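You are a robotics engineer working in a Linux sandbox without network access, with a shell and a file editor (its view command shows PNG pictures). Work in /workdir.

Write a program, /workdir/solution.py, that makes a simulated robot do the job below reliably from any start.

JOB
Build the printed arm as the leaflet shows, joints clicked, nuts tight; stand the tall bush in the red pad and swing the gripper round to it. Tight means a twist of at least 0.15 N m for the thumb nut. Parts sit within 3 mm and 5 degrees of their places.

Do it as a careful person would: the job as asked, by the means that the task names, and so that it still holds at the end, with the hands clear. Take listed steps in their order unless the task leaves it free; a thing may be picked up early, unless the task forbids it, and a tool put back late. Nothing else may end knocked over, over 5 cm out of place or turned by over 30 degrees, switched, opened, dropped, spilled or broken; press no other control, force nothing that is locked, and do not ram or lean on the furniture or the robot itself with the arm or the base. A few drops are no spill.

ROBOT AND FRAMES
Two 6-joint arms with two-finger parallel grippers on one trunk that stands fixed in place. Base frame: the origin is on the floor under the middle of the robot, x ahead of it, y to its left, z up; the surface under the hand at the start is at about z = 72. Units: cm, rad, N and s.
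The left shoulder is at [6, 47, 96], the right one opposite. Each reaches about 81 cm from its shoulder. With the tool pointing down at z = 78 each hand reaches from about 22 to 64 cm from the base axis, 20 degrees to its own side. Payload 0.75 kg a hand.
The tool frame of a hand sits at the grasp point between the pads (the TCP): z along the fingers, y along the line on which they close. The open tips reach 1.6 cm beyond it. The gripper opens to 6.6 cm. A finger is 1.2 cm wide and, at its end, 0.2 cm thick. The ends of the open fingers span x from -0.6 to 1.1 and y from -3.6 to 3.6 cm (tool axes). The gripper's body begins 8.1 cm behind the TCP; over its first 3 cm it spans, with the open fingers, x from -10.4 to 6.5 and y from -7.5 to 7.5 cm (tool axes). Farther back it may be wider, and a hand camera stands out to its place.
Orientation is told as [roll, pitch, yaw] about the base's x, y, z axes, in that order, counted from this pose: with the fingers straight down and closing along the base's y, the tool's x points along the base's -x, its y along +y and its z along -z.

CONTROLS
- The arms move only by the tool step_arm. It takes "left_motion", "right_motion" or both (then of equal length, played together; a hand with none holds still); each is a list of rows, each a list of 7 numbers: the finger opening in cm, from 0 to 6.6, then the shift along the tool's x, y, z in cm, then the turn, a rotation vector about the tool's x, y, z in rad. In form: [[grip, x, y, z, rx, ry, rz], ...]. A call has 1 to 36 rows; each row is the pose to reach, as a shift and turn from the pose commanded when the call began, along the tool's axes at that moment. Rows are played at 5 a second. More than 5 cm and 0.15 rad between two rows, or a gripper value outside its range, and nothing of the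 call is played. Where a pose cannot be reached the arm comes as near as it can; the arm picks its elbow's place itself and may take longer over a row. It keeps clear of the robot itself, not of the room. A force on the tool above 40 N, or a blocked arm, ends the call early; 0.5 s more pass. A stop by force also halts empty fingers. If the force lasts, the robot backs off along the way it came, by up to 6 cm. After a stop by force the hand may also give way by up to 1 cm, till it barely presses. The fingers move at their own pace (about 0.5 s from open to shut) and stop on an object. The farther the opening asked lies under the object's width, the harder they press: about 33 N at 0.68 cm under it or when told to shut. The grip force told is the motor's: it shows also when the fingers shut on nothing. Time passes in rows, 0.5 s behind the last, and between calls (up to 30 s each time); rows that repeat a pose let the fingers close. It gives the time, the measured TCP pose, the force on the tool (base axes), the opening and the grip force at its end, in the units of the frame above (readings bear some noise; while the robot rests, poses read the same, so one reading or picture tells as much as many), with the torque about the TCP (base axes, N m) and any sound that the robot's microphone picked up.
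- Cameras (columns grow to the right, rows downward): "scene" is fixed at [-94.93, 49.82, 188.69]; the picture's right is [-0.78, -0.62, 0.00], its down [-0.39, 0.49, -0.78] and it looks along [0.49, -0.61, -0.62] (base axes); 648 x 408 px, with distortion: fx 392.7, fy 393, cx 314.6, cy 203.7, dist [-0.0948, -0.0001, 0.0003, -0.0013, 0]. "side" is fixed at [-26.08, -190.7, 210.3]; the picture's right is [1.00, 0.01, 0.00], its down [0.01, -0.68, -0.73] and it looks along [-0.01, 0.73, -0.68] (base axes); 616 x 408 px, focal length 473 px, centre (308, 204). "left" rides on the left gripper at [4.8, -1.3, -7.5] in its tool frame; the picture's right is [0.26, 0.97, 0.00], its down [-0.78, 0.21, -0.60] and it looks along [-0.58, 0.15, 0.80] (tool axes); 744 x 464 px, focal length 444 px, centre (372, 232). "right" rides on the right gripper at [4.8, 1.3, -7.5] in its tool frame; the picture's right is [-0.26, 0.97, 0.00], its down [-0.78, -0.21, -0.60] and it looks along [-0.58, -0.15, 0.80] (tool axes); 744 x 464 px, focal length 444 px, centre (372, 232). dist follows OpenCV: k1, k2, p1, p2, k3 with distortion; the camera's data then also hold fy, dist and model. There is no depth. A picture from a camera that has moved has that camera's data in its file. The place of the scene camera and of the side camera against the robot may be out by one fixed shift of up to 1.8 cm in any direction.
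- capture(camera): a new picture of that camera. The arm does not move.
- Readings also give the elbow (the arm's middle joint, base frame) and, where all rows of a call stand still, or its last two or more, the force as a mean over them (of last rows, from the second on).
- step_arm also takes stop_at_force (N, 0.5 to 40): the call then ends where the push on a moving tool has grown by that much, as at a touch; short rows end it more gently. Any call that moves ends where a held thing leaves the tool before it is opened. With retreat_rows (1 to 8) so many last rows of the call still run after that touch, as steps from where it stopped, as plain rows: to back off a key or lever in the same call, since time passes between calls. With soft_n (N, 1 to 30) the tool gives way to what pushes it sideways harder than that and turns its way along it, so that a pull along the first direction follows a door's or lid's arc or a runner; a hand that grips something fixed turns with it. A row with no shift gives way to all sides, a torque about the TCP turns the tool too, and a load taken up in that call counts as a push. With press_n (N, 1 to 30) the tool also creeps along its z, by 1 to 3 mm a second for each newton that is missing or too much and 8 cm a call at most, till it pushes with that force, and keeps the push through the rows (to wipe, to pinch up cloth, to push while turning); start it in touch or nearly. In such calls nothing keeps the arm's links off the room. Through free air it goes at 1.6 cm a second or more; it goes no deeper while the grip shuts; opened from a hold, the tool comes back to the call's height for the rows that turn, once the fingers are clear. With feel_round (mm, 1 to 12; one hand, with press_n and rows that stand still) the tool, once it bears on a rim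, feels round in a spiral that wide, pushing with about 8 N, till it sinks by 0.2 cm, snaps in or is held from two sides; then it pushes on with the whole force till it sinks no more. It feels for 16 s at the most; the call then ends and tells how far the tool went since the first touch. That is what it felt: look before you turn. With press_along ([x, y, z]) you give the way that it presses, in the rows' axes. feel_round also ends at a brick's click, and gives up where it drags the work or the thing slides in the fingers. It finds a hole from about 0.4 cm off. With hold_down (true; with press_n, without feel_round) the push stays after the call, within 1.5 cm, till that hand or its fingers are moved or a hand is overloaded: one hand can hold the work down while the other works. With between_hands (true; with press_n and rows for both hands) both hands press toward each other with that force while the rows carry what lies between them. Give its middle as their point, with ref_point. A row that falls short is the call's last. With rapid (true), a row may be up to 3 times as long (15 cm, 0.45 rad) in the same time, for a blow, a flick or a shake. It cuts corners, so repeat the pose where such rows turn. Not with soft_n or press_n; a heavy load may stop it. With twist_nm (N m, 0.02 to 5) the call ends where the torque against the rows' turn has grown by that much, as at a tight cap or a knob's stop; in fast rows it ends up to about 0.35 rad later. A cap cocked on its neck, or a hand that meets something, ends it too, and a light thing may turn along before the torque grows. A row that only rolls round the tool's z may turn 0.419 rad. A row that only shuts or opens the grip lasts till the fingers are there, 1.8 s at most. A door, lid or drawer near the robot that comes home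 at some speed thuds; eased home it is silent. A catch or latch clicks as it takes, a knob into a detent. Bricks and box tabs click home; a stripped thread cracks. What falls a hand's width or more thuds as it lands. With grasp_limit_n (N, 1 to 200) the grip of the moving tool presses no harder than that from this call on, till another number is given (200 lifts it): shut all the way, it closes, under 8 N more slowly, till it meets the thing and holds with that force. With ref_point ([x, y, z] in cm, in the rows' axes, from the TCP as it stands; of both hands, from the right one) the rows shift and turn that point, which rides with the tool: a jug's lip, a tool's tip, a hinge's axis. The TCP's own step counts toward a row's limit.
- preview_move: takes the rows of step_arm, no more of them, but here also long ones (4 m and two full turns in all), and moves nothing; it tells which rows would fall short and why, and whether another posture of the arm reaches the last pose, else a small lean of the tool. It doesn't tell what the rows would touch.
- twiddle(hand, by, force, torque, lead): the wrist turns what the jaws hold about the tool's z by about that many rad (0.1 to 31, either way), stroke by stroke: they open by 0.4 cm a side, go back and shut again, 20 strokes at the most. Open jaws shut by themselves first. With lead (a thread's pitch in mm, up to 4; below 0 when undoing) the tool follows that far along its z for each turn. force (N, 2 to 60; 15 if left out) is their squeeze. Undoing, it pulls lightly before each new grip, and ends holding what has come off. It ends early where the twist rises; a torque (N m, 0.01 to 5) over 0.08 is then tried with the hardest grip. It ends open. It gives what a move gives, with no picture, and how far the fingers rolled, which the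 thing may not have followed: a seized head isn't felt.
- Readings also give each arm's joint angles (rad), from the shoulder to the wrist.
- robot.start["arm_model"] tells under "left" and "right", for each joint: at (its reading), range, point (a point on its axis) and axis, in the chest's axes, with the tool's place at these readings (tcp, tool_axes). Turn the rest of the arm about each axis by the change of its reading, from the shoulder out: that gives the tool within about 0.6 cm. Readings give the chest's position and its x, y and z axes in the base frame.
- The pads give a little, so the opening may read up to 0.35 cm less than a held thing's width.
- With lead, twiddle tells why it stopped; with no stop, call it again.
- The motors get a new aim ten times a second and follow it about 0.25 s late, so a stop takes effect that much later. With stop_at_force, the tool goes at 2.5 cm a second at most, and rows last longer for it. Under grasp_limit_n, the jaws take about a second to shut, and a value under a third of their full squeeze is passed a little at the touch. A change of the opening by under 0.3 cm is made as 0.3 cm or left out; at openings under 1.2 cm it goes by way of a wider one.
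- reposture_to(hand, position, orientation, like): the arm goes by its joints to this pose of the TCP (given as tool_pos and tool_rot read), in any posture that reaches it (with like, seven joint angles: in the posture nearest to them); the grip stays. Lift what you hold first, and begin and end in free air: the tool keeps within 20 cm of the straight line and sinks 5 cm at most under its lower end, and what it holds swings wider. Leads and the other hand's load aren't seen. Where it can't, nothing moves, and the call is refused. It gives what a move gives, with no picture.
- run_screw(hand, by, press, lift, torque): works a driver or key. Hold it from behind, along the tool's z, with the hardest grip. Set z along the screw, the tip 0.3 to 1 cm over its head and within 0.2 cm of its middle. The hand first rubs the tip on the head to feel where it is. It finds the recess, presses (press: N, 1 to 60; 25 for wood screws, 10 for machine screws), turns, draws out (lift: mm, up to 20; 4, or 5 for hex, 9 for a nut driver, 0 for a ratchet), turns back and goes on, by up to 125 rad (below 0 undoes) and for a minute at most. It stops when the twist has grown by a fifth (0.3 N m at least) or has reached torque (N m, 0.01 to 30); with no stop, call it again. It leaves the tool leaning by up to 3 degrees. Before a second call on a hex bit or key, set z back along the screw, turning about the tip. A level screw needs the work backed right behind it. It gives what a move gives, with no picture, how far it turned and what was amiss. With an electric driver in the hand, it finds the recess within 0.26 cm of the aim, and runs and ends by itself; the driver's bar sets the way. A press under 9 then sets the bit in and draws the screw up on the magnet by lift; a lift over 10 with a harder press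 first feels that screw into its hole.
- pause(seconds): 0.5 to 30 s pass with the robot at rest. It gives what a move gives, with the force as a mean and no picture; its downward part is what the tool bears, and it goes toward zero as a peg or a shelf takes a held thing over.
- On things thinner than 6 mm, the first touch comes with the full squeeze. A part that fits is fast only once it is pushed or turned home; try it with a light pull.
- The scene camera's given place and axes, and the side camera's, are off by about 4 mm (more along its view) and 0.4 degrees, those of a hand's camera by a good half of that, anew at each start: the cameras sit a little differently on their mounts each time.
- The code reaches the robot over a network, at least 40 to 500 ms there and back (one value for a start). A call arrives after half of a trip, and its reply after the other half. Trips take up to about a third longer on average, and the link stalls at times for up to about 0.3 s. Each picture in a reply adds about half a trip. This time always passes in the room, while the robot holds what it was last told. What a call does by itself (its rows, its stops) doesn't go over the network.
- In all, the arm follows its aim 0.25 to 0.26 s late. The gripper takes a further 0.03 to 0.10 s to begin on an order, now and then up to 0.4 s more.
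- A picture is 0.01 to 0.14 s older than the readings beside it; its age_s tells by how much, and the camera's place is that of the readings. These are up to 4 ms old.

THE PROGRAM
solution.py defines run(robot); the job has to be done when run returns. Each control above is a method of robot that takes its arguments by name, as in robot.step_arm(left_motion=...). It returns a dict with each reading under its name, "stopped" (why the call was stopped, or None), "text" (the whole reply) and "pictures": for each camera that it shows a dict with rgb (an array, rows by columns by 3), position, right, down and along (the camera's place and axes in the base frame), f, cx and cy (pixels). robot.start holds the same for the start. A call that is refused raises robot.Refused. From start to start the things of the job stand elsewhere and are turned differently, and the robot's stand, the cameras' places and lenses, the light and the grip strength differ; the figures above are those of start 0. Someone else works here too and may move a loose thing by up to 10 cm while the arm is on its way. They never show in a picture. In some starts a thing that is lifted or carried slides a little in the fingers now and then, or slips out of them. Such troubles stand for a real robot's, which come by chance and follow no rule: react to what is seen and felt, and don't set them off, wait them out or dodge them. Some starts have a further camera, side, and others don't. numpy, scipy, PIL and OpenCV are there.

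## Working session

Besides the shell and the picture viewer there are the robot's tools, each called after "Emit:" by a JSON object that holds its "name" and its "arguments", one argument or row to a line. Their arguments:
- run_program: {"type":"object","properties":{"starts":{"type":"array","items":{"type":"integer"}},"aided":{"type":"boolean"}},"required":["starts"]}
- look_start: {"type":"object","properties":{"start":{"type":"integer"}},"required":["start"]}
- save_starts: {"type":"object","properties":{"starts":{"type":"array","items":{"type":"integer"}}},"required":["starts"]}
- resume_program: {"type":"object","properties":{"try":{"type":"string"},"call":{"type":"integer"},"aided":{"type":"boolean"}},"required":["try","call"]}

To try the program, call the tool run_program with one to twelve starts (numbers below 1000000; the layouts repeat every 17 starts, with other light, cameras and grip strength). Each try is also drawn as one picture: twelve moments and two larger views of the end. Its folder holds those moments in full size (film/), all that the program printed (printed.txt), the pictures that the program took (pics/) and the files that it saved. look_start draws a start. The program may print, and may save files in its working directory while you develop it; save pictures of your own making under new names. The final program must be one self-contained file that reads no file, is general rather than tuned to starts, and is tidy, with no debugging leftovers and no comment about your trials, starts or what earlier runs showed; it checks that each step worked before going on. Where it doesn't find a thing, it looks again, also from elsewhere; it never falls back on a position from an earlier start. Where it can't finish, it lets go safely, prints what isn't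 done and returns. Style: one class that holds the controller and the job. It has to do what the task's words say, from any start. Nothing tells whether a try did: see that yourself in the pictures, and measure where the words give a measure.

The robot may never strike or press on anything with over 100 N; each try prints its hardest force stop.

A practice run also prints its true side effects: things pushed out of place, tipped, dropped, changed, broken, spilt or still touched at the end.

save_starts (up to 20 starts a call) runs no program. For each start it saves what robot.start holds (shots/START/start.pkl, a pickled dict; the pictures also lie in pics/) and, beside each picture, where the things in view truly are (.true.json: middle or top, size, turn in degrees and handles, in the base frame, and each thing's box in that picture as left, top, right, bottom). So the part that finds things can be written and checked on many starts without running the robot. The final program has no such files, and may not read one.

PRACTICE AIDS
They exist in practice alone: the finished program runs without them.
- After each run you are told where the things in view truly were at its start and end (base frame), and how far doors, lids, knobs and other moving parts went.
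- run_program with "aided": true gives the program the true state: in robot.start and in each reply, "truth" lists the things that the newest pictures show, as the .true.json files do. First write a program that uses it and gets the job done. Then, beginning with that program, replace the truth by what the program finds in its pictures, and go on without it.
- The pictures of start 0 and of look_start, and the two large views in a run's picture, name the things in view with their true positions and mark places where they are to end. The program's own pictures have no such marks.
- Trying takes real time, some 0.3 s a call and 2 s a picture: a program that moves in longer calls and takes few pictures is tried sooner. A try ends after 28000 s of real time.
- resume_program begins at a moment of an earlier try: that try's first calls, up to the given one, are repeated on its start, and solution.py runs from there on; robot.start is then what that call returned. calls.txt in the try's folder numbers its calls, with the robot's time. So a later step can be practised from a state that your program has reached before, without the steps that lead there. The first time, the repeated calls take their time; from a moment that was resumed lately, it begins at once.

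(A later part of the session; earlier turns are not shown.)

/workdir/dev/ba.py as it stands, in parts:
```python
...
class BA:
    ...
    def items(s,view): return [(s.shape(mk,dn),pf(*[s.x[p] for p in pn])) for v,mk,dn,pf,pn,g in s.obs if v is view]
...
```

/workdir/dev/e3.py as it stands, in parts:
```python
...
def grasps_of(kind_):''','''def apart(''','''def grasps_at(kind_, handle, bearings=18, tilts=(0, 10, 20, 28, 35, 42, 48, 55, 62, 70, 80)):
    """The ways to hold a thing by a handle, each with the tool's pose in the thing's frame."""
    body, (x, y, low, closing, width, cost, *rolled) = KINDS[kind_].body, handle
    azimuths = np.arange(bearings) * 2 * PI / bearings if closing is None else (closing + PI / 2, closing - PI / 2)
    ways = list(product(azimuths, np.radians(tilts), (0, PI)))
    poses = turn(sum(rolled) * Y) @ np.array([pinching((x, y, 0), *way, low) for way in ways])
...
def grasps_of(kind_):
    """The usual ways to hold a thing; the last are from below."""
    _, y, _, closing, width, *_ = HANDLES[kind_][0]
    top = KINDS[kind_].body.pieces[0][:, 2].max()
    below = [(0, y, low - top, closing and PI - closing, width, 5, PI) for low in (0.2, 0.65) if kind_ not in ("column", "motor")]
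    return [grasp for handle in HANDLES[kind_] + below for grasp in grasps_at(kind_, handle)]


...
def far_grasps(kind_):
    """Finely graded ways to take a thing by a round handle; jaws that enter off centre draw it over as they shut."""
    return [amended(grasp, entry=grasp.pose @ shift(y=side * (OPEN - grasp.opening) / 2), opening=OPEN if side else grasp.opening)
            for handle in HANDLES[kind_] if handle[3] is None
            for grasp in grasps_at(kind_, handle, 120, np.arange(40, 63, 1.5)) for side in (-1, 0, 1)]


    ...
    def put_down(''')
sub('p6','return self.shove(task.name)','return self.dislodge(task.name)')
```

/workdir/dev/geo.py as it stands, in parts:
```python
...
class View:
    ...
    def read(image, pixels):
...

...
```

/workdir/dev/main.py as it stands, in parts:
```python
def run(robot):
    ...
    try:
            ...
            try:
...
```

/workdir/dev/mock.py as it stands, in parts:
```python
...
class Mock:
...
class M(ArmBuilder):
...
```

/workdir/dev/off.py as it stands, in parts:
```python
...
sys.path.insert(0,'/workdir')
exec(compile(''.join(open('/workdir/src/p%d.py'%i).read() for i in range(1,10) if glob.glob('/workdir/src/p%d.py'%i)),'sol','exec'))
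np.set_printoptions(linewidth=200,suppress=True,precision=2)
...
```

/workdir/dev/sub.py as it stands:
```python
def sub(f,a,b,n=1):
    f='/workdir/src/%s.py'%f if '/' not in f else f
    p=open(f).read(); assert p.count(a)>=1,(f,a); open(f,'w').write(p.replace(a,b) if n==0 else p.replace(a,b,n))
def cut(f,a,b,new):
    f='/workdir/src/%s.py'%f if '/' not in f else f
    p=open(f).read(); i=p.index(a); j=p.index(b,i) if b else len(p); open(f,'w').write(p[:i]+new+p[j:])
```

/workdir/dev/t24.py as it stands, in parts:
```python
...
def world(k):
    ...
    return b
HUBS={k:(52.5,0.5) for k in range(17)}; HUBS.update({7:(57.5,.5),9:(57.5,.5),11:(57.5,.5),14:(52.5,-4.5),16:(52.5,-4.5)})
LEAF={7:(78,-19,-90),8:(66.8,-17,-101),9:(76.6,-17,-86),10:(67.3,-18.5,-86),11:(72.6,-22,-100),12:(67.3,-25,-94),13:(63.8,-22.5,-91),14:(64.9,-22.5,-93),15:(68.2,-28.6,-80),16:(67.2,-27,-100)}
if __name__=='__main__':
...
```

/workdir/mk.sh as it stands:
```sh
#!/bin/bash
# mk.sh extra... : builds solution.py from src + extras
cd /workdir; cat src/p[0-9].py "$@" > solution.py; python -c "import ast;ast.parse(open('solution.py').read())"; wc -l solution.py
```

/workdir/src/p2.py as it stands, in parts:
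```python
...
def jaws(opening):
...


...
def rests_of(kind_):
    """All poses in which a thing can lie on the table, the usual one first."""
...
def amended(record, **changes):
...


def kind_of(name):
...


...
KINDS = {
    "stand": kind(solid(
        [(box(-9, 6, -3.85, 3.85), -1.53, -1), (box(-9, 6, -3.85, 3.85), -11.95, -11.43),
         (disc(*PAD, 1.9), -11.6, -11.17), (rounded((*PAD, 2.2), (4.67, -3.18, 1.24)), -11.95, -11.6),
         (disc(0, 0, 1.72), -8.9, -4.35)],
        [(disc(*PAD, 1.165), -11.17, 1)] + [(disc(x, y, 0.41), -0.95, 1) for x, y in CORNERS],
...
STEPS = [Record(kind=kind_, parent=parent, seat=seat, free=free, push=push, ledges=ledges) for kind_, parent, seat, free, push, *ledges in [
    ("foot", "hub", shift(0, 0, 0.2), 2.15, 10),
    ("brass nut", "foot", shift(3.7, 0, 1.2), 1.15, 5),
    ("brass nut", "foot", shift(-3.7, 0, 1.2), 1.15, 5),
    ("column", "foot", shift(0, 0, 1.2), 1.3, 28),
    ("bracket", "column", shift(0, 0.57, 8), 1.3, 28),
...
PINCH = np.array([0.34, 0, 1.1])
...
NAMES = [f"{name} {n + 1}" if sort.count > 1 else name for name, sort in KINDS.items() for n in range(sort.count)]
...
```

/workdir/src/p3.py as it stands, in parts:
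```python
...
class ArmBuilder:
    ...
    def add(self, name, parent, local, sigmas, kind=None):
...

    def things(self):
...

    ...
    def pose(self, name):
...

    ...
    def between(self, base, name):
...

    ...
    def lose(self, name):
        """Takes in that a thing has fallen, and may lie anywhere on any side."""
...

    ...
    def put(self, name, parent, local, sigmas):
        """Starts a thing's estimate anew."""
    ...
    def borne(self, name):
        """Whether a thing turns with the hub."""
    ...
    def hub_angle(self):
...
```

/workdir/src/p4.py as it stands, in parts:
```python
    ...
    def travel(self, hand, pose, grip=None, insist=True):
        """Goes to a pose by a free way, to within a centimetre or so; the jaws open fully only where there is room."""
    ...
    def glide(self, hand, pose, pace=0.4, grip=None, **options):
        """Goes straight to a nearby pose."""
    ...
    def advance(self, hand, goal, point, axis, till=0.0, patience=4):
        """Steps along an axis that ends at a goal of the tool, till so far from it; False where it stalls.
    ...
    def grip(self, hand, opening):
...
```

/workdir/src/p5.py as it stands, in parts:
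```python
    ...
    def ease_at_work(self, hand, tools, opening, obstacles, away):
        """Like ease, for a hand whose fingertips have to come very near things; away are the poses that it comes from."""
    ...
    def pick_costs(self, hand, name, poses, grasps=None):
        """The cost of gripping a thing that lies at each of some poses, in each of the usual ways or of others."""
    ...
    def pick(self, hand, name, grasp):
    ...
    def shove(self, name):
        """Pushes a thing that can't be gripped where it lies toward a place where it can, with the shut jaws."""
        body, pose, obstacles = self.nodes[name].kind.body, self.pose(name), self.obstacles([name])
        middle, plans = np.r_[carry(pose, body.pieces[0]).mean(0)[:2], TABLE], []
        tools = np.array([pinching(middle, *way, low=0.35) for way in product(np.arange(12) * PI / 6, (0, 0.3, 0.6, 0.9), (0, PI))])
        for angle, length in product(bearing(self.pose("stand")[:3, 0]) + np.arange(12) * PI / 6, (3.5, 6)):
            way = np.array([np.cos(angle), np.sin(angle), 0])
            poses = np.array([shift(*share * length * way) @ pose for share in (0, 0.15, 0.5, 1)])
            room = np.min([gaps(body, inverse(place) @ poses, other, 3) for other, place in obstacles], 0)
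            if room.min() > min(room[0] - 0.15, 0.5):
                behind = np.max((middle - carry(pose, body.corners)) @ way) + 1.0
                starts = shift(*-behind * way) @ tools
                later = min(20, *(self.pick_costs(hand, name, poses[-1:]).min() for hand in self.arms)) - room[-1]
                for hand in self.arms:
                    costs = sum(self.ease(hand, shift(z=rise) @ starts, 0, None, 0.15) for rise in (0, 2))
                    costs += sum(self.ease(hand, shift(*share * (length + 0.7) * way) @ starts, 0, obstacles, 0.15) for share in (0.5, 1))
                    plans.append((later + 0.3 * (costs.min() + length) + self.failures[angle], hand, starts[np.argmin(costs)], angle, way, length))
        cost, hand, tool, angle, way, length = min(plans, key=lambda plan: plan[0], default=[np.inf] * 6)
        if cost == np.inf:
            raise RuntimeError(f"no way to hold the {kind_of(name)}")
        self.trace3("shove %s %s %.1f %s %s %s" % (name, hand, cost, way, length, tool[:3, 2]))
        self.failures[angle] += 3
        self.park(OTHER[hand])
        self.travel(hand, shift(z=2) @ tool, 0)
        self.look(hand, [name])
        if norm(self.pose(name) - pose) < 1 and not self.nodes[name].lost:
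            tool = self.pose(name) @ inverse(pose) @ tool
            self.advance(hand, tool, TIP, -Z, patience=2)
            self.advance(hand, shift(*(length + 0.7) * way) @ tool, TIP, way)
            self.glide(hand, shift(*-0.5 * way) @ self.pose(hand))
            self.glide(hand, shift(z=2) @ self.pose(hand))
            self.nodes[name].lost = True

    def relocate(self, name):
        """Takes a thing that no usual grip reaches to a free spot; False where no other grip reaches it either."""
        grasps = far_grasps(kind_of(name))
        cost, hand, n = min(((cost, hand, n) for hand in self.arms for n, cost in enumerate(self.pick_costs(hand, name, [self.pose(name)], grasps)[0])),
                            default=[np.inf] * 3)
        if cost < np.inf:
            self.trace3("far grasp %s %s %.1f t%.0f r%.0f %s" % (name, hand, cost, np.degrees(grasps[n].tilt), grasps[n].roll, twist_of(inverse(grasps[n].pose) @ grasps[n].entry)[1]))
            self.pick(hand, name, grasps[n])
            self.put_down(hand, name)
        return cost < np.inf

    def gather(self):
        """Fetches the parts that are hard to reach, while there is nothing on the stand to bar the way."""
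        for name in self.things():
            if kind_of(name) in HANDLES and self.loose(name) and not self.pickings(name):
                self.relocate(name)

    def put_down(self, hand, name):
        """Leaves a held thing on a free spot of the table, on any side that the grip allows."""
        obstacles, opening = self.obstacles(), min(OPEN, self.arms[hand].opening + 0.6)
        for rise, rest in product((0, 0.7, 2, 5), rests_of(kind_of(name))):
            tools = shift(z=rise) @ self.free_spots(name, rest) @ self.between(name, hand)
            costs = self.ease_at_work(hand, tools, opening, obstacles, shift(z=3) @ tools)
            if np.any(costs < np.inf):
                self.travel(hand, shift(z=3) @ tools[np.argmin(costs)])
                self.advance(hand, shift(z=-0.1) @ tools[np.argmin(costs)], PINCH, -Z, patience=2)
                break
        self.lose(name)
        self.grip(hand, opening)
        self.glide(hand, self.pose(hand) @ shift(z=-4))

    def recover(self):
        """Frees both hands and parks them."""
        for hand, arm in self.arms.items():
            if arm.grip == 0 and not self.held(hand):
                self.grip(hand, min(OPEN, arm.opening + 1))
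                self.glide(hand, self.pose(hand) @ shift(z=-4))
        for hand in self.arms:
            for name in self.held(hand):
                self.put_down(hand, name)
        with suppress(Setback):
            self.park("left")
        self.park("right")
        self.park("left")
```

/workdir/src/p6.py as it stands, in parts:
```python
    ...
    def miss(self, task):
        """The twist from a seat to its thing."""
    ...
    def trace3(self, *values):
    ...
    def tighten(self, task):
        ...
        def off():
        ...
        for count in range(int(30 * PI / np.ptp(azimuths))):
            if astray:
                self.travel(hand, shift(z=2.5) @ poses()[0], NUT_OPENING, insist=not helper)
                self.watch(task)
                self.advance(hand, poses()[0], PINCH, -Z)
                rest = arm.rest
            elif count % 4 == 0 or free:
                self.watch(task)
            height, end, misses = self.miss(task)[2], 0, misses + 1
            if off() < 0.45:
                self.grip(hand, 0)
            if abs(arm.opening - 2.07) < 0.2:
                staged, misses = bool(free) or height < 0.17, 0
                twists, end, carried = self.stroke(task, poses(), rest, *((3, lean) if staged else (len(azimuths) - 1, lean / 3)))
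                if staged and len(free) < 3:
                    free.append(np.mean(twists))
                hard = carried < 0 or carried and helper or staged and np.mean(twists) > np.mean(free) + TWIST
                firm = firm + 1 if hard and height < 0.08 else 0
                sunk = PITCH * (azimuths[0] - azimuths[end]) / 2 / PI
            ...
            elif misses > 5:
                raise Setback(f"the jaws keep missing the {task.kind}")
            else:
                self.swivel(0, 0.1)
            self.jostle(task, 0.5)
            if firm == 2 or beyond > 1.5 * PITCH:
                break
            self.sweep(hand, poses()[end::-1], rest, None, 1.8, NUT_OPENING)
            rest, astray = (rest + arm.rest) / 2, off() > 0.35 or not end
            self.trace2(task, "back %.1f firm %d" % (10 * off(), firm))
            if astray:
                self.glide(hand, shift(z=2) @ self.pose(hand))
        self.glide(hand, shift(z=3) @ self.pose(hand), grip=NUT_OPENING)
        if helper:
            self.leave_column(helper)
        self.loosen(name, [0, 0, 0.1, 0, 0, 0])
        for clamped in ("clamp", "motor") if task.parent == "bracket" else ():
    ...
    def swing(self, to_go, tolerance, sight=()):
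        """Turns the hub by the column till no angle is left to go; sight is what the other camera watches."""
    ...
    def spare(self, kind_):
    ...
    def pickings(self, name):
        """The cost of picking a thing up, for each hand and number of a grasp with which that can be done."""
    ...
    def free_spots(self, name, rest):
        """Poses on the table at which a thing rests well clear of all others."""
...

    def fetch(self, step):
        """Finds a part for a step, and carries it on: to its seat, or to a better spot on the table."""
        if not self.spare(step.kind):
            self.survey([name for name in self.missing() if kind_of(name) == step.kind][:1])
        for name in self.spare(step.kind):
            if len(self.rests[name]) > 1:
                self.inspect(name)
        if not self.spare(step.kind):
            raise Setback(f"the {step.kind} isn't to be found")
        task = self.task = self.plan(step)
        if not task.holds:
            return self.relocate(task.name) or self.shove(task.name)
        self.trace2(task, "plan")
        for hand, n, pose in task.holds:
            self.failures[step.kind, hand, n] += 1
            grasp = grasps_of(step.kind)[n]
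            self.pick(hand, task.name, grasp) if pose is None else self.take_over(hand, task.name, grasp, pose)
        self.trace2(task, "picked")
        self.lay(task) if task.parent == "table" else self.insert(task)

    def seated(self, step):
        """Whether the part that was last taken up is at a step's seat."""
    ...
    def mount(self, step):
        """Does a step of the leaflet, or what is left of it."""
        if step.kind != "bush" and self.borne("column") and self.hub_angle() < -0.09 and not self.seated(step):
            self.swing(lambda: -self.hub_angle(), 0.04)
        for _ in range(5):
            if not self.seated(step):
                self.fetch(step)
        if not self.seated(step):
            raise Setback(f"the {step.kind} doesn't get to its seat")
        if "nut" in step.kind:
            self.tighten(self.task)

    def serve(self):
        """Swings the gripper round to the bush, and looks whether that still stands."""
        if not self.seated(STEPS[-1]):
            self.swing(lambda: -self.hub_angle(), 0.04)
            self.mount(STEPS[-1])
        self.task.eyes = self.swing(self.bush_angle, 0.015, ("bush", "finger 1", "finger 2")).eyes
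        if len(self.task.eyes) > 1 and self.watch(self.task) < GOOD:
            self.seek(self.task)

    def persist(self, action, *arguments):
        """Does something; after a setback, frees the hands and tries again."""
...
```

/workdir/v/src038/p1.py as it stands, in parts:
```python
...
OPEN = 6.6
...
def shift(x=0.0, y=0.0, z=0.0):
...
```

```bash
cd /workdir; awk '$1>=1112 && $1<=1150' runs/043_start16/log.txt | cut -c1-130 | head -40; awk '$1>=1202 && $1<=1230' runs/043_start16/log.txt | cut -c1-130 | head -16; sed -n '1128,1136p' runs/043_start16/calls.txt | cut -c1-150; ls runs/043_start16/ov | awk -F. '$1>1110 && $1<1215' | tr '\n' ' '; sed -n 120,260p src/p3.py
```

```text
1112 1841      adv 19.0 [-0.82 -1.79  0.  ] rest [ -1. -13.   1.   1.   0.   2.]
1113 1842      adv 16.3 [-0.49 -0.84  0.  ] rest [ -2. -12.   1.   3.   2.   1.]
1114 1843      adv 12.3 [-1.27  0.23  0.  ] rest [ -1. -16.   6.   5.  -3.  -4.]
1115 1844      adv 9.3 [-0.74 -0.52  0.  ] rest [ -1. -23.  18.   4. -13.  -9.]
1116 1846      adv -0.5 [-0.44  1.13  0.  ] rest [  1. -25.   1.   1.  -6.  -2.]
1119 1851   end [-0.17] slid [-1.5  0.7  0.2] [-0.  -0.   5.9 -0.4  0.1  0. ] 
1120 1854   back 5.1 firm 0 [-0.  -0.   5.8 -0.4  0.1  0. ] [52.9, -1.9, 101.1] y150.0 t0
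1123 1857      adv 24.6 [ 0.25 -2.12  0.  ] rest [ -1. -11.  -4.   2.  -2.   0.]
1124 1859      adv 23.5 [ 0.66 -1.25  0.  ] rest [ -2. -14.   9.   5. -11.  -8.]
1125 1860      adv 23.1 [-1.07  0.26  0.  ] rest [ -0. -12.  12.   5. -10.  -5.]
1126 1861      adv 18.5 [-1.22 -0.03  0.  ] rest [  0. -13.   5.  -1.  -4.   2.]
1127 1863      adv 16.0 [-1.28 -0.06  0.  ] rest [  1. -15.  10.  -2.  -6.   5.]
1128 1864      adv 12.4 [-0.51 -0.85  0.  ] rest [ -1. -14.   8.   1.  -2.   1.]
1129 1865      adv 10.3 [-0.51 -0.24  0.  ] rest [  0. -14.   9.  -1.  -5.   3.]
1130 1866      adv 7.8 [ 0.3  -0.02  0.  ] rest [  1. -11.   2.  -4.  -5.  10.]
1131 1868      adv 3.2 [-1.5  0.2  0. ] rest [  1. -15.   7.   1.  -7.   4.]
1132 1869      adv -7.5 [-0.5   0.44  0.  ] rest [  1. -23.   2.   4.  -7.  -3.]
1133 1870   back 1.3 firm 0 [-0.  -0.   5.8 -0.6  0.3  0. ] [52.9, -1.9, 101.1] y150.0 t0
1136 1873      adv 28.4 [-0.27 -0.44  0.  ] rest [ -0. -10.   1.   4.  -6.  -2.]
1137 1875      adv 24.5 [-0.38 -1.    0.  ] rest [ -0. -14.   2.  -2.  -3.  -2.]
1138 1876      adv 22.6 [-0.01 -0.01  0.  ] rest [  0. -16.  12.   3. -12.  -2.]
1139 1877      adv 21.5 [ 0.15 -0.43  0.  ] rest [ -0. -11.   7.   0.  -8.   3.]
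1140 1878      adv 15.9 [-0.41 -0.77  0.  ] rest [ -0. -15.   5.  -0.  -5.   1.]
1141 1880      adv 13.8 [-0.47 -1.    0.  ] rest [ -1. -16.  10.   2.  -6.  -9.]
1142 1881      adv 12.6 [-0.97 -1.59  0.  ] rest [ -2. -19.  19.   3.  -7. -11.]
1143 1882      adv 7.1 [-0.47 -0.22  0.  ] rest [ -0. -17.   5.  -4.  -1.   3.]
1144 1883      adv 6.5 [-0.29  0.55  0.  ] rest [ -0. -11.   2.  -2.  -2.   3.]
1145 1884      adv 2.8 [-1.43 -0.24  0.  ] rest [ -0. -14.   5.   0.  -1.   3.]
1146 1886      adv -7.3 [-0.32  1.05  0.  ] rest [  1. -25.   6.   3. -10.  -3.]
1147 1887   back 1.2 firm 0 [-0.  -0.   5.8 -0.6  0.4  0. ] [52.9, -1.9, 101.1] y150.0 t0
1150 1890      adv 26.7 [-1.34 -1.2   0.  ] rest [  1. -12.   1.  -2.  -5.  -0.]
1202 1953      adv -6.0 [-0.34  0.64  0.  ] rest [ -0. -22.  12.   6. -16.  -9.]
1202 1953   SETBACK the jaws keep missing the black nut
1206 1965   strokes right 54 [85.4  1.4] [ 0.  -0.   5.8 -0.  -0.  -0. ] 
1210 1974      adv 17.1 [-0.11 -0.39  2.  ] rest [-1. -8. -8.  0.  0. -1.]
1211 1976      adv 13.7 [-0.16 -0.4   1.96] rest [ -0. -10.  -9.   7.   3.  -4.]
1212 1977      adv 10.2 [-0.31 -0.01 -0.33] rest [ -1. -13.  -3.   3.   1.  -3.]
1213 1978      adv 6.6 [ 1.49  0.44 -0.54] rest [  1. -14.  -1.   1.  -4.  -5.]
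1214 1979      adv 4.6 [ 0.25 -0.16  1.18] rest [ -1. -11.  -5.  -6.   0.   5.]
1215 1981      adv 1.4 [-0.69  0.04 -1.1 ] rest [  0. -10.  -3.  -3.   4.   2.]
1216 1982      adv 0.1 [-0.2  -0.14  0.52] rest [ -1. -11.  -1. -10.   3.   8.]
1219 1986      adv 21.9 [-1.83  0.6   0.  ] rest [  1. -13.   2.   6.  -8.  -5.]
1220 1988      adv 20.5 [-0.84 -0.81  0.  ] rest [  1. -10.  -4.  -2.  -1.   3.]
1221 1989      adv 16.8 [-0.47 -1.58  0.  ] rest [ -0. -18.   9.  -1.  -8.  -1.]
1222 1990      adv 11.9 [-1.23 -1.05  0.  ] rest [ -2. -18.   3.   3.   2.  -6.]
1223 1992      adv 12.7 [-0.48 -0.78  0.  ] rest [ -2. -15.   8.   2.  -1.  -7.]
1224 1992      adv 11.0 [ 0.08 -0.99  0.  ] rest [ -3. -11.   1.  -2.   4.   2.]
1128 1863.8 s step_arm
1129 1865.1 s step_arm
1130 1866.3 s step_arm
1131 1867.6 s step_arm
1132 1869.3 s step_arm
1133 1870.2 s step_arm
1134 1871.6 s step_arm
1135 1872.7 s step_arm
1136 1872.9 s capture
1111.jpg 1123.jpg 1136.jpg 1150.jpg 1164.jpg 1178.jpg 1192.jpg 1208.jpg 1210.jpg         self.doubt[slot, slot] += axes * np.square(sigmas) @ axes.T

    def skid(self, name, amount):
        """Takes in that a thing may have slid and turned on the table."""
        pose = self.pose(name)
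        self.loosen(name, ON_TABLE * [amount, amount, 1, 1, 1, amount], inverse(pose) @ shift(*pose[:3, 3]))

    def lose(self, name):
        """Takes in that a thing has fallen, and may lie anywhere on any side."""
        self.attach(name, "table")
        self.nodes[name].lost, self.rests[name] = True, rests_of(kind_of(name))

    def attach(self, name, parent):
        """From now on a thing moves with another parent."""
        node, link, local = self.nodes[name], self.link(parent, name), self.between(parent, name)
        self.doubt[node.slot] = link @ self.doubt
        self.doubt[:, node.slot] = self.doubt @ link.T
        node.parent, node.local, self.state[node.slot] = parent, local, 0

    def put(self, name, parent, local, sigmas):
        """Starts a thing's estimate anew."""
        node = self.nodes[name]
        node.parent, node.local, node.lost = parent, local, False
        self.state[node.slot] = self.doubt[node.slot] = self.doubt[:, node.slot] = 0
        self.loosen(name, sigmas)

    def moved(self, hand, read, like):
        """Takes in a new reading of a tool's pose; what the model of the arm misses changes as it travels."""
        arm, slot = self.arms[hand], self.nodes[hand].slot
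        joints = backward(arm.shoulder, read, like)
        kept = np.exp(-norm((joints - arm.joints) * TRAVEL))
        arm.joints = joints
        self.state[slot] *= kept
        self.doubt[slot] *= kept
        self.doubt[:, slot] *= kept
        self.loosen(hand, WANDER * np.sqrt(1 - kept ** 2))

    # -------------------------------------------------------------- looking

    def arm_bodies(self, hand, tool=None):
        """The jaws, the palm and the forearm of a hand, as it stands or at another pose."""
        arm = self.arms[hand]
        tool, joints = (self.pose(hand), self.joints(hand)) if tool is None else (tool, backward(arm.shoulder, tool))
        return [(jaws(round(arm.opening, 1)), tool), (palm(hand), tool), (LINK, chain(arm.shoulder, joints)[3][0])]

    def snap(self, hand):
        """A new picture, with a mask of what no arm covers."""
        view, arm = view_of(self.listen(self.robot.capture(camera=hand))["pictures"][hand]), self.arms[hand]
        self.moved(hand, view.told @ inverse(arm.mount), arm.joints)
        view.hand, view.camera, arm.view = hand, hand + " camera", view
        view.free = ~grown(silhouette(view, jaws(round(arm.opening, 1)), self.between(view.camera, hand)), 6)
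        return view

    def shown(self, view, body, pose, others, most=420):
        """The edges of a body that show; its pose and the others' count in the camera's frame."""
        edges = outline_from(body, inverse(pose)[:3, 3], most)
        points = carry(pose, edges[:, :3])
        keep = within(view, project(view, points), 6) & (points[:, 2] > 2)
        for other, place, margin in others:
            if keep.any():
                back = inverse(place)
                keep[keep] = ~hides(other, carry(back, points[keep]), back[:3, 3], margin)
        return edges[keep]

    def blockers(self, camera, hand, without=None):
        """All that may hide something from a hand's camera at a pose, in the camera's frame."""
        bodies = [(self.nodes[name].kind.body, self.pose(name), 0.0) for name in self.things() if name != without]
        bodies += [(body, pose, 0.15) for body, pose in self.arm_bodies(OTHER[hand])]
        own = jaws(round(self.arms[hand].opening, 1)), self.between(hand + " camera", hand), 0.06
        return [own] + [(body, inverse(camera) @ pose, margin) for body, pose, margin in bodies]

    def track(self, view, name, slack_=0.0, start=HERE):
        """Fits a thing to a picture, from where it is thought to be."""
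        body, camera = self.nodes[name].kind.body, self.pose(view.camera)
        others = self.blockers(camera, view.hand, name)
        result = fit(view, inverse(camera) @ self.pose(name) @ start, lambda pose: self.shown(view, body, pose, others),
                     self.doubt_between(view.camera, name) + np.diag(np.square(slack_) * np.ones(6)))
        if result:
            result.whole = len(result.edges) / max(1, len(outline_from(body, inverse(result.pose)[:3, 3], 420)))
        return result

    def study(self, view, first=()):
        """Learns from all things that a picture shows; gives the score of each that should show."""
        ranges = {name: carry(self.between(view.camera, name), self.nodes[name].kind.body.centre) for name in self.things()}
        sizes = {name: self.nodes[name].kind.body.radius / norm(at) for name, at in ranges.items()}
        ahead = [name for name, at in ranges.items() if norm(at) < 45 and unit(at)[2] + sizes[name] > 0.7 and name != "leaflet"]
        scores = {}
        for name in sorted(ahead, key=lambda name: (name not in first, -sizes[name])):
            result = self.track(view, name)
            if result:
                scores[name] = result.score
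                least = 0.22 if result.scatter < 3 and not self.loose(name) else 0.75 * self.nodes[name].kind.score
                if result.score > least and result.surprise < 6 and (len(result.edges) > 45 or result.scatter < 3):
                    self.learn(view.camera, name, result.pose, result.info, result.pull)
                elif self.loose(name) and len(result.edges) > 60 and result.whole > 0.7:
                    self.nodes[name].lost = True
                self.report(view, name, result)
        return scores

    def borne(self, name):
        """Whether a thing turns with the hub."""
        return name == "hub" or name in self.nodes and self.borne(self.nodes[name].parent)

    def hub_angle(self):
        return twist_of(inverse(HUB_START) @ self.between("stand", "hub"))[5]

    def swivel(self, angle, sigma):
        """Takes in that the hub has turned by about an angle."""
        angle = np.clip(angle, min(0, -HUB_RANGE - self.hub_angle()), max(0, -self.hub_angle()))
        self.nodes["hub"].local = self.nodes["hub"].local @ turn(angle * Z)
        self.loosen("hub", [0, 0, 0, 0, 0, sigma])

    def find_hub(self, view):
        """Where what the hub bears fits a picture badly, tries the hub at its other angles."""
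        names = [name for name in self.things() if self.borne(name) and not self.nodes[name].kind.round]
        hub, before = self.nodes["hub"], self.nodes["hub"].local

        def merit(angle):
            hub.local = before @ turn(angle * Z)
            results = [self.track(view, name, [0.05, 0.05, 0.02, 0.002, 0.002, 0.03]) for name in names]
            hub.local = before
            results = [result for result in results if result]
            return sum(result.score * len(result.edges) for result in results) / (60 + sum(len(result.edges) for result in results))

        here = merit(0)
        if here < GOOD:
            best, angle = max((merit(angle), angle) for angle in np.arange(0, -HUB_RANGE, -0.1) - self.hub_angle())
            if best > max(GOOD, 1.3 * here):
                self.swivel(angle, 0.06)

    def loose(self, name):
        return self.nodes[name].parent == "table" and name not in ("stand", "leaflet")

    def look(self, hand, first=()):
        return self.study(self.snap(hand), first)

    def report(self, view, name, result):
        pass

    def calibrate(self, view):
        """Learns how the camera sits on its hand from the edges of the jaws."""
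```

```bash
cd /workdir/dev; head -30 ../src/p1.py; python - <<'E'
from sub import *
cut('p5','    def relocate(self, name):','    def recover(','''    def relocate(self, name, later):
        """Takes a thing to a spot where it can be gripped among later obstacles; False where no grip reaches it."""
        usual, far = grasps_of(kind_of(name)), far_grasps(kind_of(name))
        ways = [(cost, hand, usual[n]) for (hand, n), cost in self.pickings(name).items()] or [
            (cost, hand, grasp) for hand in self.arms for cost, grasp in zip(self.pick_costs(hand, name, [self.pose(name)], far)[0], far)]
        cost, hand, grasp = min(ways, key=lambda way: way[0], default=[np.inf] * 3)
        if cost < np.inf:
            self.trace3("relocate %s %s %.1f w%.1f t%.0f r%.0f" % (name, hand, cost, grasp.width, np.degrees(grasp.tilt), grasp.roll))
            self.pick(hand, name, grasp)
            self.put_down(hand, name, later)
        return cost < np.inf

    def put_down(self, hand, name, later=()):
        """Leaves a held thing on a free spot of the table, on any side that the grip allows."""
        obstacles, opening = [*self.obstacles(), *later], min(OPEN, self.arms[hand].opening + 0.6)
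        for rise, rest in product((0, 0.7, 2, 5), rests_of(kind_of(name))):
            tools = shift(z=rise) @ self.free_spots(name, rest) @ self.between(name, hand)
            costs = self.ease_at_work(hand, tools, opening, obstacles, shift(z=3) @ tools)
            if np.any(costs < np.inf):
                self.travel(hand, shift(z=3) @ tools[np.argmin(costs)])
                self.advance(hand, shift(z=-0.1) @ tools[np.argmin(costs)], PINCH, -Z, patience=2)
                break
        self.lose(name)
        self.grip(hand, opening)
        self.glide(hand, self.pose(hand) @ shift(z=-4))

''')
sub('p5','''        """Pushes a thing that can't be gripped where it lies toward a place where it can, with the shut jaws."""''','''        """Pushes a thing with the shut jaws toward a place where it can be gripped; False where there is no room to."""''')
sub('p5','''        if cost == np.inf:
            raise RuntimeError(f"no way to hold the {kind_of(name)}")
''','''        if cost == np.inf:
            return False
''')
sub('p5','''            self.glide(hand, shift(z=2) @ self.pose(hand))
            self.nodes[name].lost = True
''','''            self.glide(hand, shift(z=2) @ self.pose(hand))
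            self.nodes[name].lost = True
        return True
''')
sub('p6','''    def fetch(self, step):''','''    def gather(self):
        """Moves those parts to free spots that could hardly be gripped when their turn comes."""
        future = copy(self)
        future.nodes = {name: amended(node) for name, node in self.nodes.items()}
        future.state, future.doubt = self.state.copy(), self.doubt.copy()
        for step in takewhile(lambda step: future.spare(step.kind), STEPS):
            name = future.spare(step.kind)[0]
            if name in self.things() and len(future.pickings(name)) < 2:
                self.relocate(name, future.obstacles([name]))
            future.put(name, step.parent, step.seat, np.zeros(6))

    def dislodge(self, name):
        """Gets a thing out of a place where no usual grip reaches it; if need be, the hub is swung aside for that."""
        later = self.obstacles([name])
        if self.relocate(name, later) or self.shove(name):
            return
        if self.borne("upper arm"):
            self.swing(lambda: -0.6 - self.hub_angle(), 0.2)
        if not (self.relocate(name, later) or self.shove(name)):
            raise RuntimeError(f"no way to hold the {kind_of(name)}")

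    def fetch(self, step):''')
sub('p6',"return self.relocate(task.name) or self.shove(task.name)","return self.dislodge(task.name)")
sub('p6','''        if step.kind != "bush" and self.borne("column") and self.hub_angle() < -0.09 and not self.seated(step):
            self.swing(lambda: -self.hub_angle(), 0.04)
        for _ in range(5):
            if not self.seated(step):
                self.fetch(step)
''','''        for _ in range(5):
            if not self.seated(step):
                if self.borne("column") and self.hub_angle() < (-0.2 if step.kind == "bush" else -0.09):
                    self.swing(lambda: -self.hub_angle(), 0.04)
                self.fetch(step)
''')
sub('p6','''        if not self.seated(STEPS[-1]):
            self.swing(lambda: -self.hub_angle(), 0.04)
            self.mount(STEPS[-1])
''','''        self.mount(STEPS[-1])
''')
sub('p6','''            height, end, misses = self.miss(task)[2], 0, misses + 1
            if off() < 0.45:
''','''            height, end, misses, near = self.miss(task)[2], 0, misses + 1, off() < 0.45
            if near:
''')
sub('p6',"off() > 0.35 or not end","off() > 0.35 or near and not end")
E
grep -n "^from\|^import" ../src/p1.py
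```

```text
"""Build the printed arm, stand the bush in the red pad and swing the gripper round to it.

Units are cm, rad and N. A pose is a 4x4 matrix; a twist is a shift and a turn, six numbers.
One Kalman filter holds the poses of all things and the errors of both arms. It is fed by
matching the edges of solid models in the pictures of the two hand cameras.
"""
from collections import Counter
from contextlib import suppress
from functools import lru_cache
from itertools import product
from types import SimpleNamespace as Record

import cv2
import numpy as np
from numpy.linalg import norm
from scipy.linalg import block_diag
from scipy.ndimage import binary_fill_holes
from scipy.optimize import lsq_linear
from scipy.spatial import ConvexHull
from scipy.spatial.transform import Rotation

X, Y, Z = np.eye(3)
HERE = np.eye(4)
PI = np.pi
TABLE = 72.0
OPEN = 6.6
OTHER = {"left": "right", "right": "left"}


# ------------------------------------------------------------------ rigid motions
7:from collections import Counter
8:from contextlib import suppress
9:from functools import lru_cache
10:from itertools import product
11:from types import SimpleNamespace as Record
13:import cv2
14:import numpy as np
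15:from numpy.linalg import norm
16:from scipy.linalg import block_diag
17:from scipy.ndimage import binary_fill_holes
18:from scipy.optimize import lsq_linear
19:from scipy.spatial import ConvexHull
20:from scipy.spatial.transform import Rotation
```

```bash
cd /workdir/dev; python - <<'E'
from sub import *
sub('p1',"from functools import lru_cache\nfrom itertools import product\n","from copy import copy\nfrom functools import lru_cache\nfrom itertools import product, takewhile\n")
sub('p5','''            self.put_down(hand, name, later)
''','''            self.put_down(hand, name, later)
            self.survey([name])
''')
sub('p6','''when their turn comes."""
        future = copy(self)''','''when their turn comes."""
        self.survey(NAMES)
        future = copy(self)''')
E
cat > t55.py <<'E'
from t24 import *
class B(ArmBuilder):
    def survey(s,*a): pass
    def relocate(s,n,later): out.append('RELOCATE %s now %d'%(n,len(s.pickings(n))))
    def pickings(s,n):
        p=super().pickings(n)
        if len(p)<6: out.append('%s %d'%(n,len(p)))
        return p
for k in map(int,sys.argv[1:]):
    b=world(k); b.__class__=B; t=time.time(); out=[]
    for n in NAMES:
        if n not in b.nodes: b.add(n,'table',shift(30+.3*len(n),20-45*(n[-1]=='2')),np.zeros(6),KINDS[kind_of(n)])
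    b.gather(); print(k,'%.0fs'%(time.time()-t),out,flush=True)
E
(python t55.py 0 1 2 3 4 5 6 7 8 > ../v/a.txt 2>&1 &); python t55.py 9 10 11 12 13 14 15 16 2>&1 | head -20; sleep 10; head -20 ../v/a.txt
```

```text
9 14s []
10 10s []
11 10s []
12 11s []
13 9s []
14 9s ['clamp 0', 'clamp 0', 'RELOCATE clamp now 0', 'finger 2 4']
15 9s []
16 8s ['column 0', 'column 0', 'RELOCATE column now 0', 'clamp 5', 'body 4']
0 12s []
1 9s []
2 11s []
3 10s []
4 9s []
5 10s ['body 4']
6 9s []
7 8s []
8 8s []
```

```bash
cd /workdir/dev; sed -i 's/HUBS.update({7:/HUBS.update({3:(52.5,-4.5),7:/; s/^LEAF={7:/LEAF={3:(66,-30.4,-84),7:/' t24.py; python t55.py 3 | head; cat > mock3.py <<'E'
from mock import *
M.gather=lambda s:None
b=world(3); b.__class__=M; b.robot=Mock(b)
for n in NAMES:
    if n not in b.nodes: b.add(n,'table',shift(30+.3*len(n),20-45*(n[-1]=='2')),np.zeros(6),KINDS[kind_of(n)])
for s in STEPS[:12]: b.put(b.spare(s.kind)[0],s.parent,s.seat,np.zeros(6))
b.persist(b.mount,STEPS[12]); print(b.hub_angle())
E
(timeout 500 python mock3.py > ../v/a.txt 2>&1 &) ; timeout 560 python mock.py 3 2>&1 | tail -46 | cut -c1-150| tr '\n' ';' | cut -c1-900; echo; head -20 ../v/a.txt; grep -n "trace\|report" ../src/p*.py | cut -c1-110 | head -50
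```

```text
3 8s ['body 0', 'RELOCATE body now 9']
adding black nut 2;  ! relocate body right 1.5 w4.2 t20 r0;40 plan foot hub;74 released foot hub;74 plan brass nut 2 foot;103 released brass nut 2 foot;265 plan brass nut 1 foot;294 released brass nut 1 foot;456 plan column table;480 released column table;480 plan column foot;514 released column foot;514 plan bracket column;550 released bracket column;550 plan motor bracket;599 released motor bracket;599 plan clamp bracket;650 released clamp bracket;650 plan black nut 2 bracket;679 released black nut 2 bracket;755 plan black nut 1 bracket;784 released black nut 1 bracket;870 plan upper arm motor;906 released upper arm motor;906 plan forearm upper arm;946 released forearm upper arm;946 plan cap upper arm;980 released cap upper arm;986 plan body table;1010 released body table;1010 plan body forearm;1045 released body forearm;1045 plan finger 1 body;1079 released finger 1 body;1079 plan fin

0 swing right 1.1 w3.8 t80 r3 span 36 go -34.4 column foot
14 swing left -5.7 column foot
  ! relocate body right 1.8 w4.2 t48 r0
40 swing right 1.6 w3.8 t80 r3 span 36 go 28.6 column foot
54 swing left -0.0 column foot
59 plan body forearm
92 released body forearm
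1.437809962195735e-17
../src/p3.py:216:                self.report(view, name, result)
../src/p3.py:256:    def report(self, view, name, result):
../src/p3.py:267:        self.report(view, view.hand, result)
../src/p3.py:302:                self.report(view, kind_ + "?", result)
../src/p4.py:208:            self.trace(hand, left, miss - left * axis)
../src/p4.py:217:    def trace(self, *values):
../src/p5.py:50:            self.trace3("inspected %s %s" % (name, merits.round(1)))
../src/p5.py:243:        self.trace3("shove %s %s %.1f %s %s %s" % (name, hand, cost, way, length, tool[:3, 2]
../src/p5.py:264:            self.trace3("relocate %s %s %.1f w%.1f t%.0f r%.0f" % (name, hand, cost, grasp.wi
../src/p6.py:74:            self.trace2(task, "bear %d" % forces[0], reply)
../src/p6.py:78:                    self.trace2(task, "rock %d" % forces[0], reply)
../src/p6.py:89:        self.trace2(task, "looked")
../src/p6.py:101:        self.trace2(task, "leaning")
../src/p6.py:106:            self.trace2(task, "slide %.1f" % force)
../src/p6.py:113:        self.trace2(task, "looked")
../src/p6.py:117:    def trace2(self, *values):
../src/p6.py:120:    def trace3(self, *values):
../src/p6.py:148:            self.trace2(task, "above")
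../src/p6.py:152:                self.trace2(task, "lowered")
../src/p6.py:188:        self.trace2(task, "released")
../src/p6.py:189:        self.trace2(task, "score %.2f" % score)
../src/p6.py:247:        self.trace2(task, "end %s slid %s" % (np.round(twists, 2), (10 * slid).round(1)))
../src/p6.py:275:        self.trace2(task, "strokes %s %.0f %s" % (hand, np.degrees(tilt), np.degrees(azimuths
../src/p6.py:318:            self.trace2(task, "back %.1f firm %d" % (10 * off(), firm))
../src/p6.py:328:        self.trace2(task, "looked")
../src/p6.py:375:            self.trace2(task, "swing %s %.1f w%.1f t%.0f r%.0f span %.0f go %.1f" % (hand, gr
../src/p6.py:388:                self.trace2(task, "swung %.1f %.1f go %.1f" % tuple(np.degrees([angle, turned
../src/p6.py:391:            self.trace2(task, "swing left %.1f" % np.degrees(to_go()))
../src/p6.py:548:        self.trace2(task, "plan")
../src/p6.py:553:        self.trace2(task, "picked")
../src/p6.py:588:                self.trace3(setback)
```

```bash
cd /workdir; cat > dev/final.py <<'E'
# builds the self-contained program: python dev/final.py OUT
import re,sys,ast
s=''.join(open('/workdir/src/p%d.py'%n).read() for n in range(1,7))
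s=re.sub(r'    def (trace\d?|report)\(self[^\n]*\n        pass\n\n','',s)
s=re.sub(r'^ *self\.(trace\d?|report)\([^\n]*\n','',s,flags=re.M)
ast.parse(s); assert 'trace' not in s and 'report' not in s
open(sys.argv[1],'w').write(s); print(len(s.split('\n')),'lines')
E
python dev/final.py v/final.py; : > dev/resume.txt; ./mk.sh dev/harness.py dev/main.py; rm -rf v/src044; cp -r src v/src044; cp solution.py v/sol044.py
```

```text
2247 lines
2387 solution.py
```

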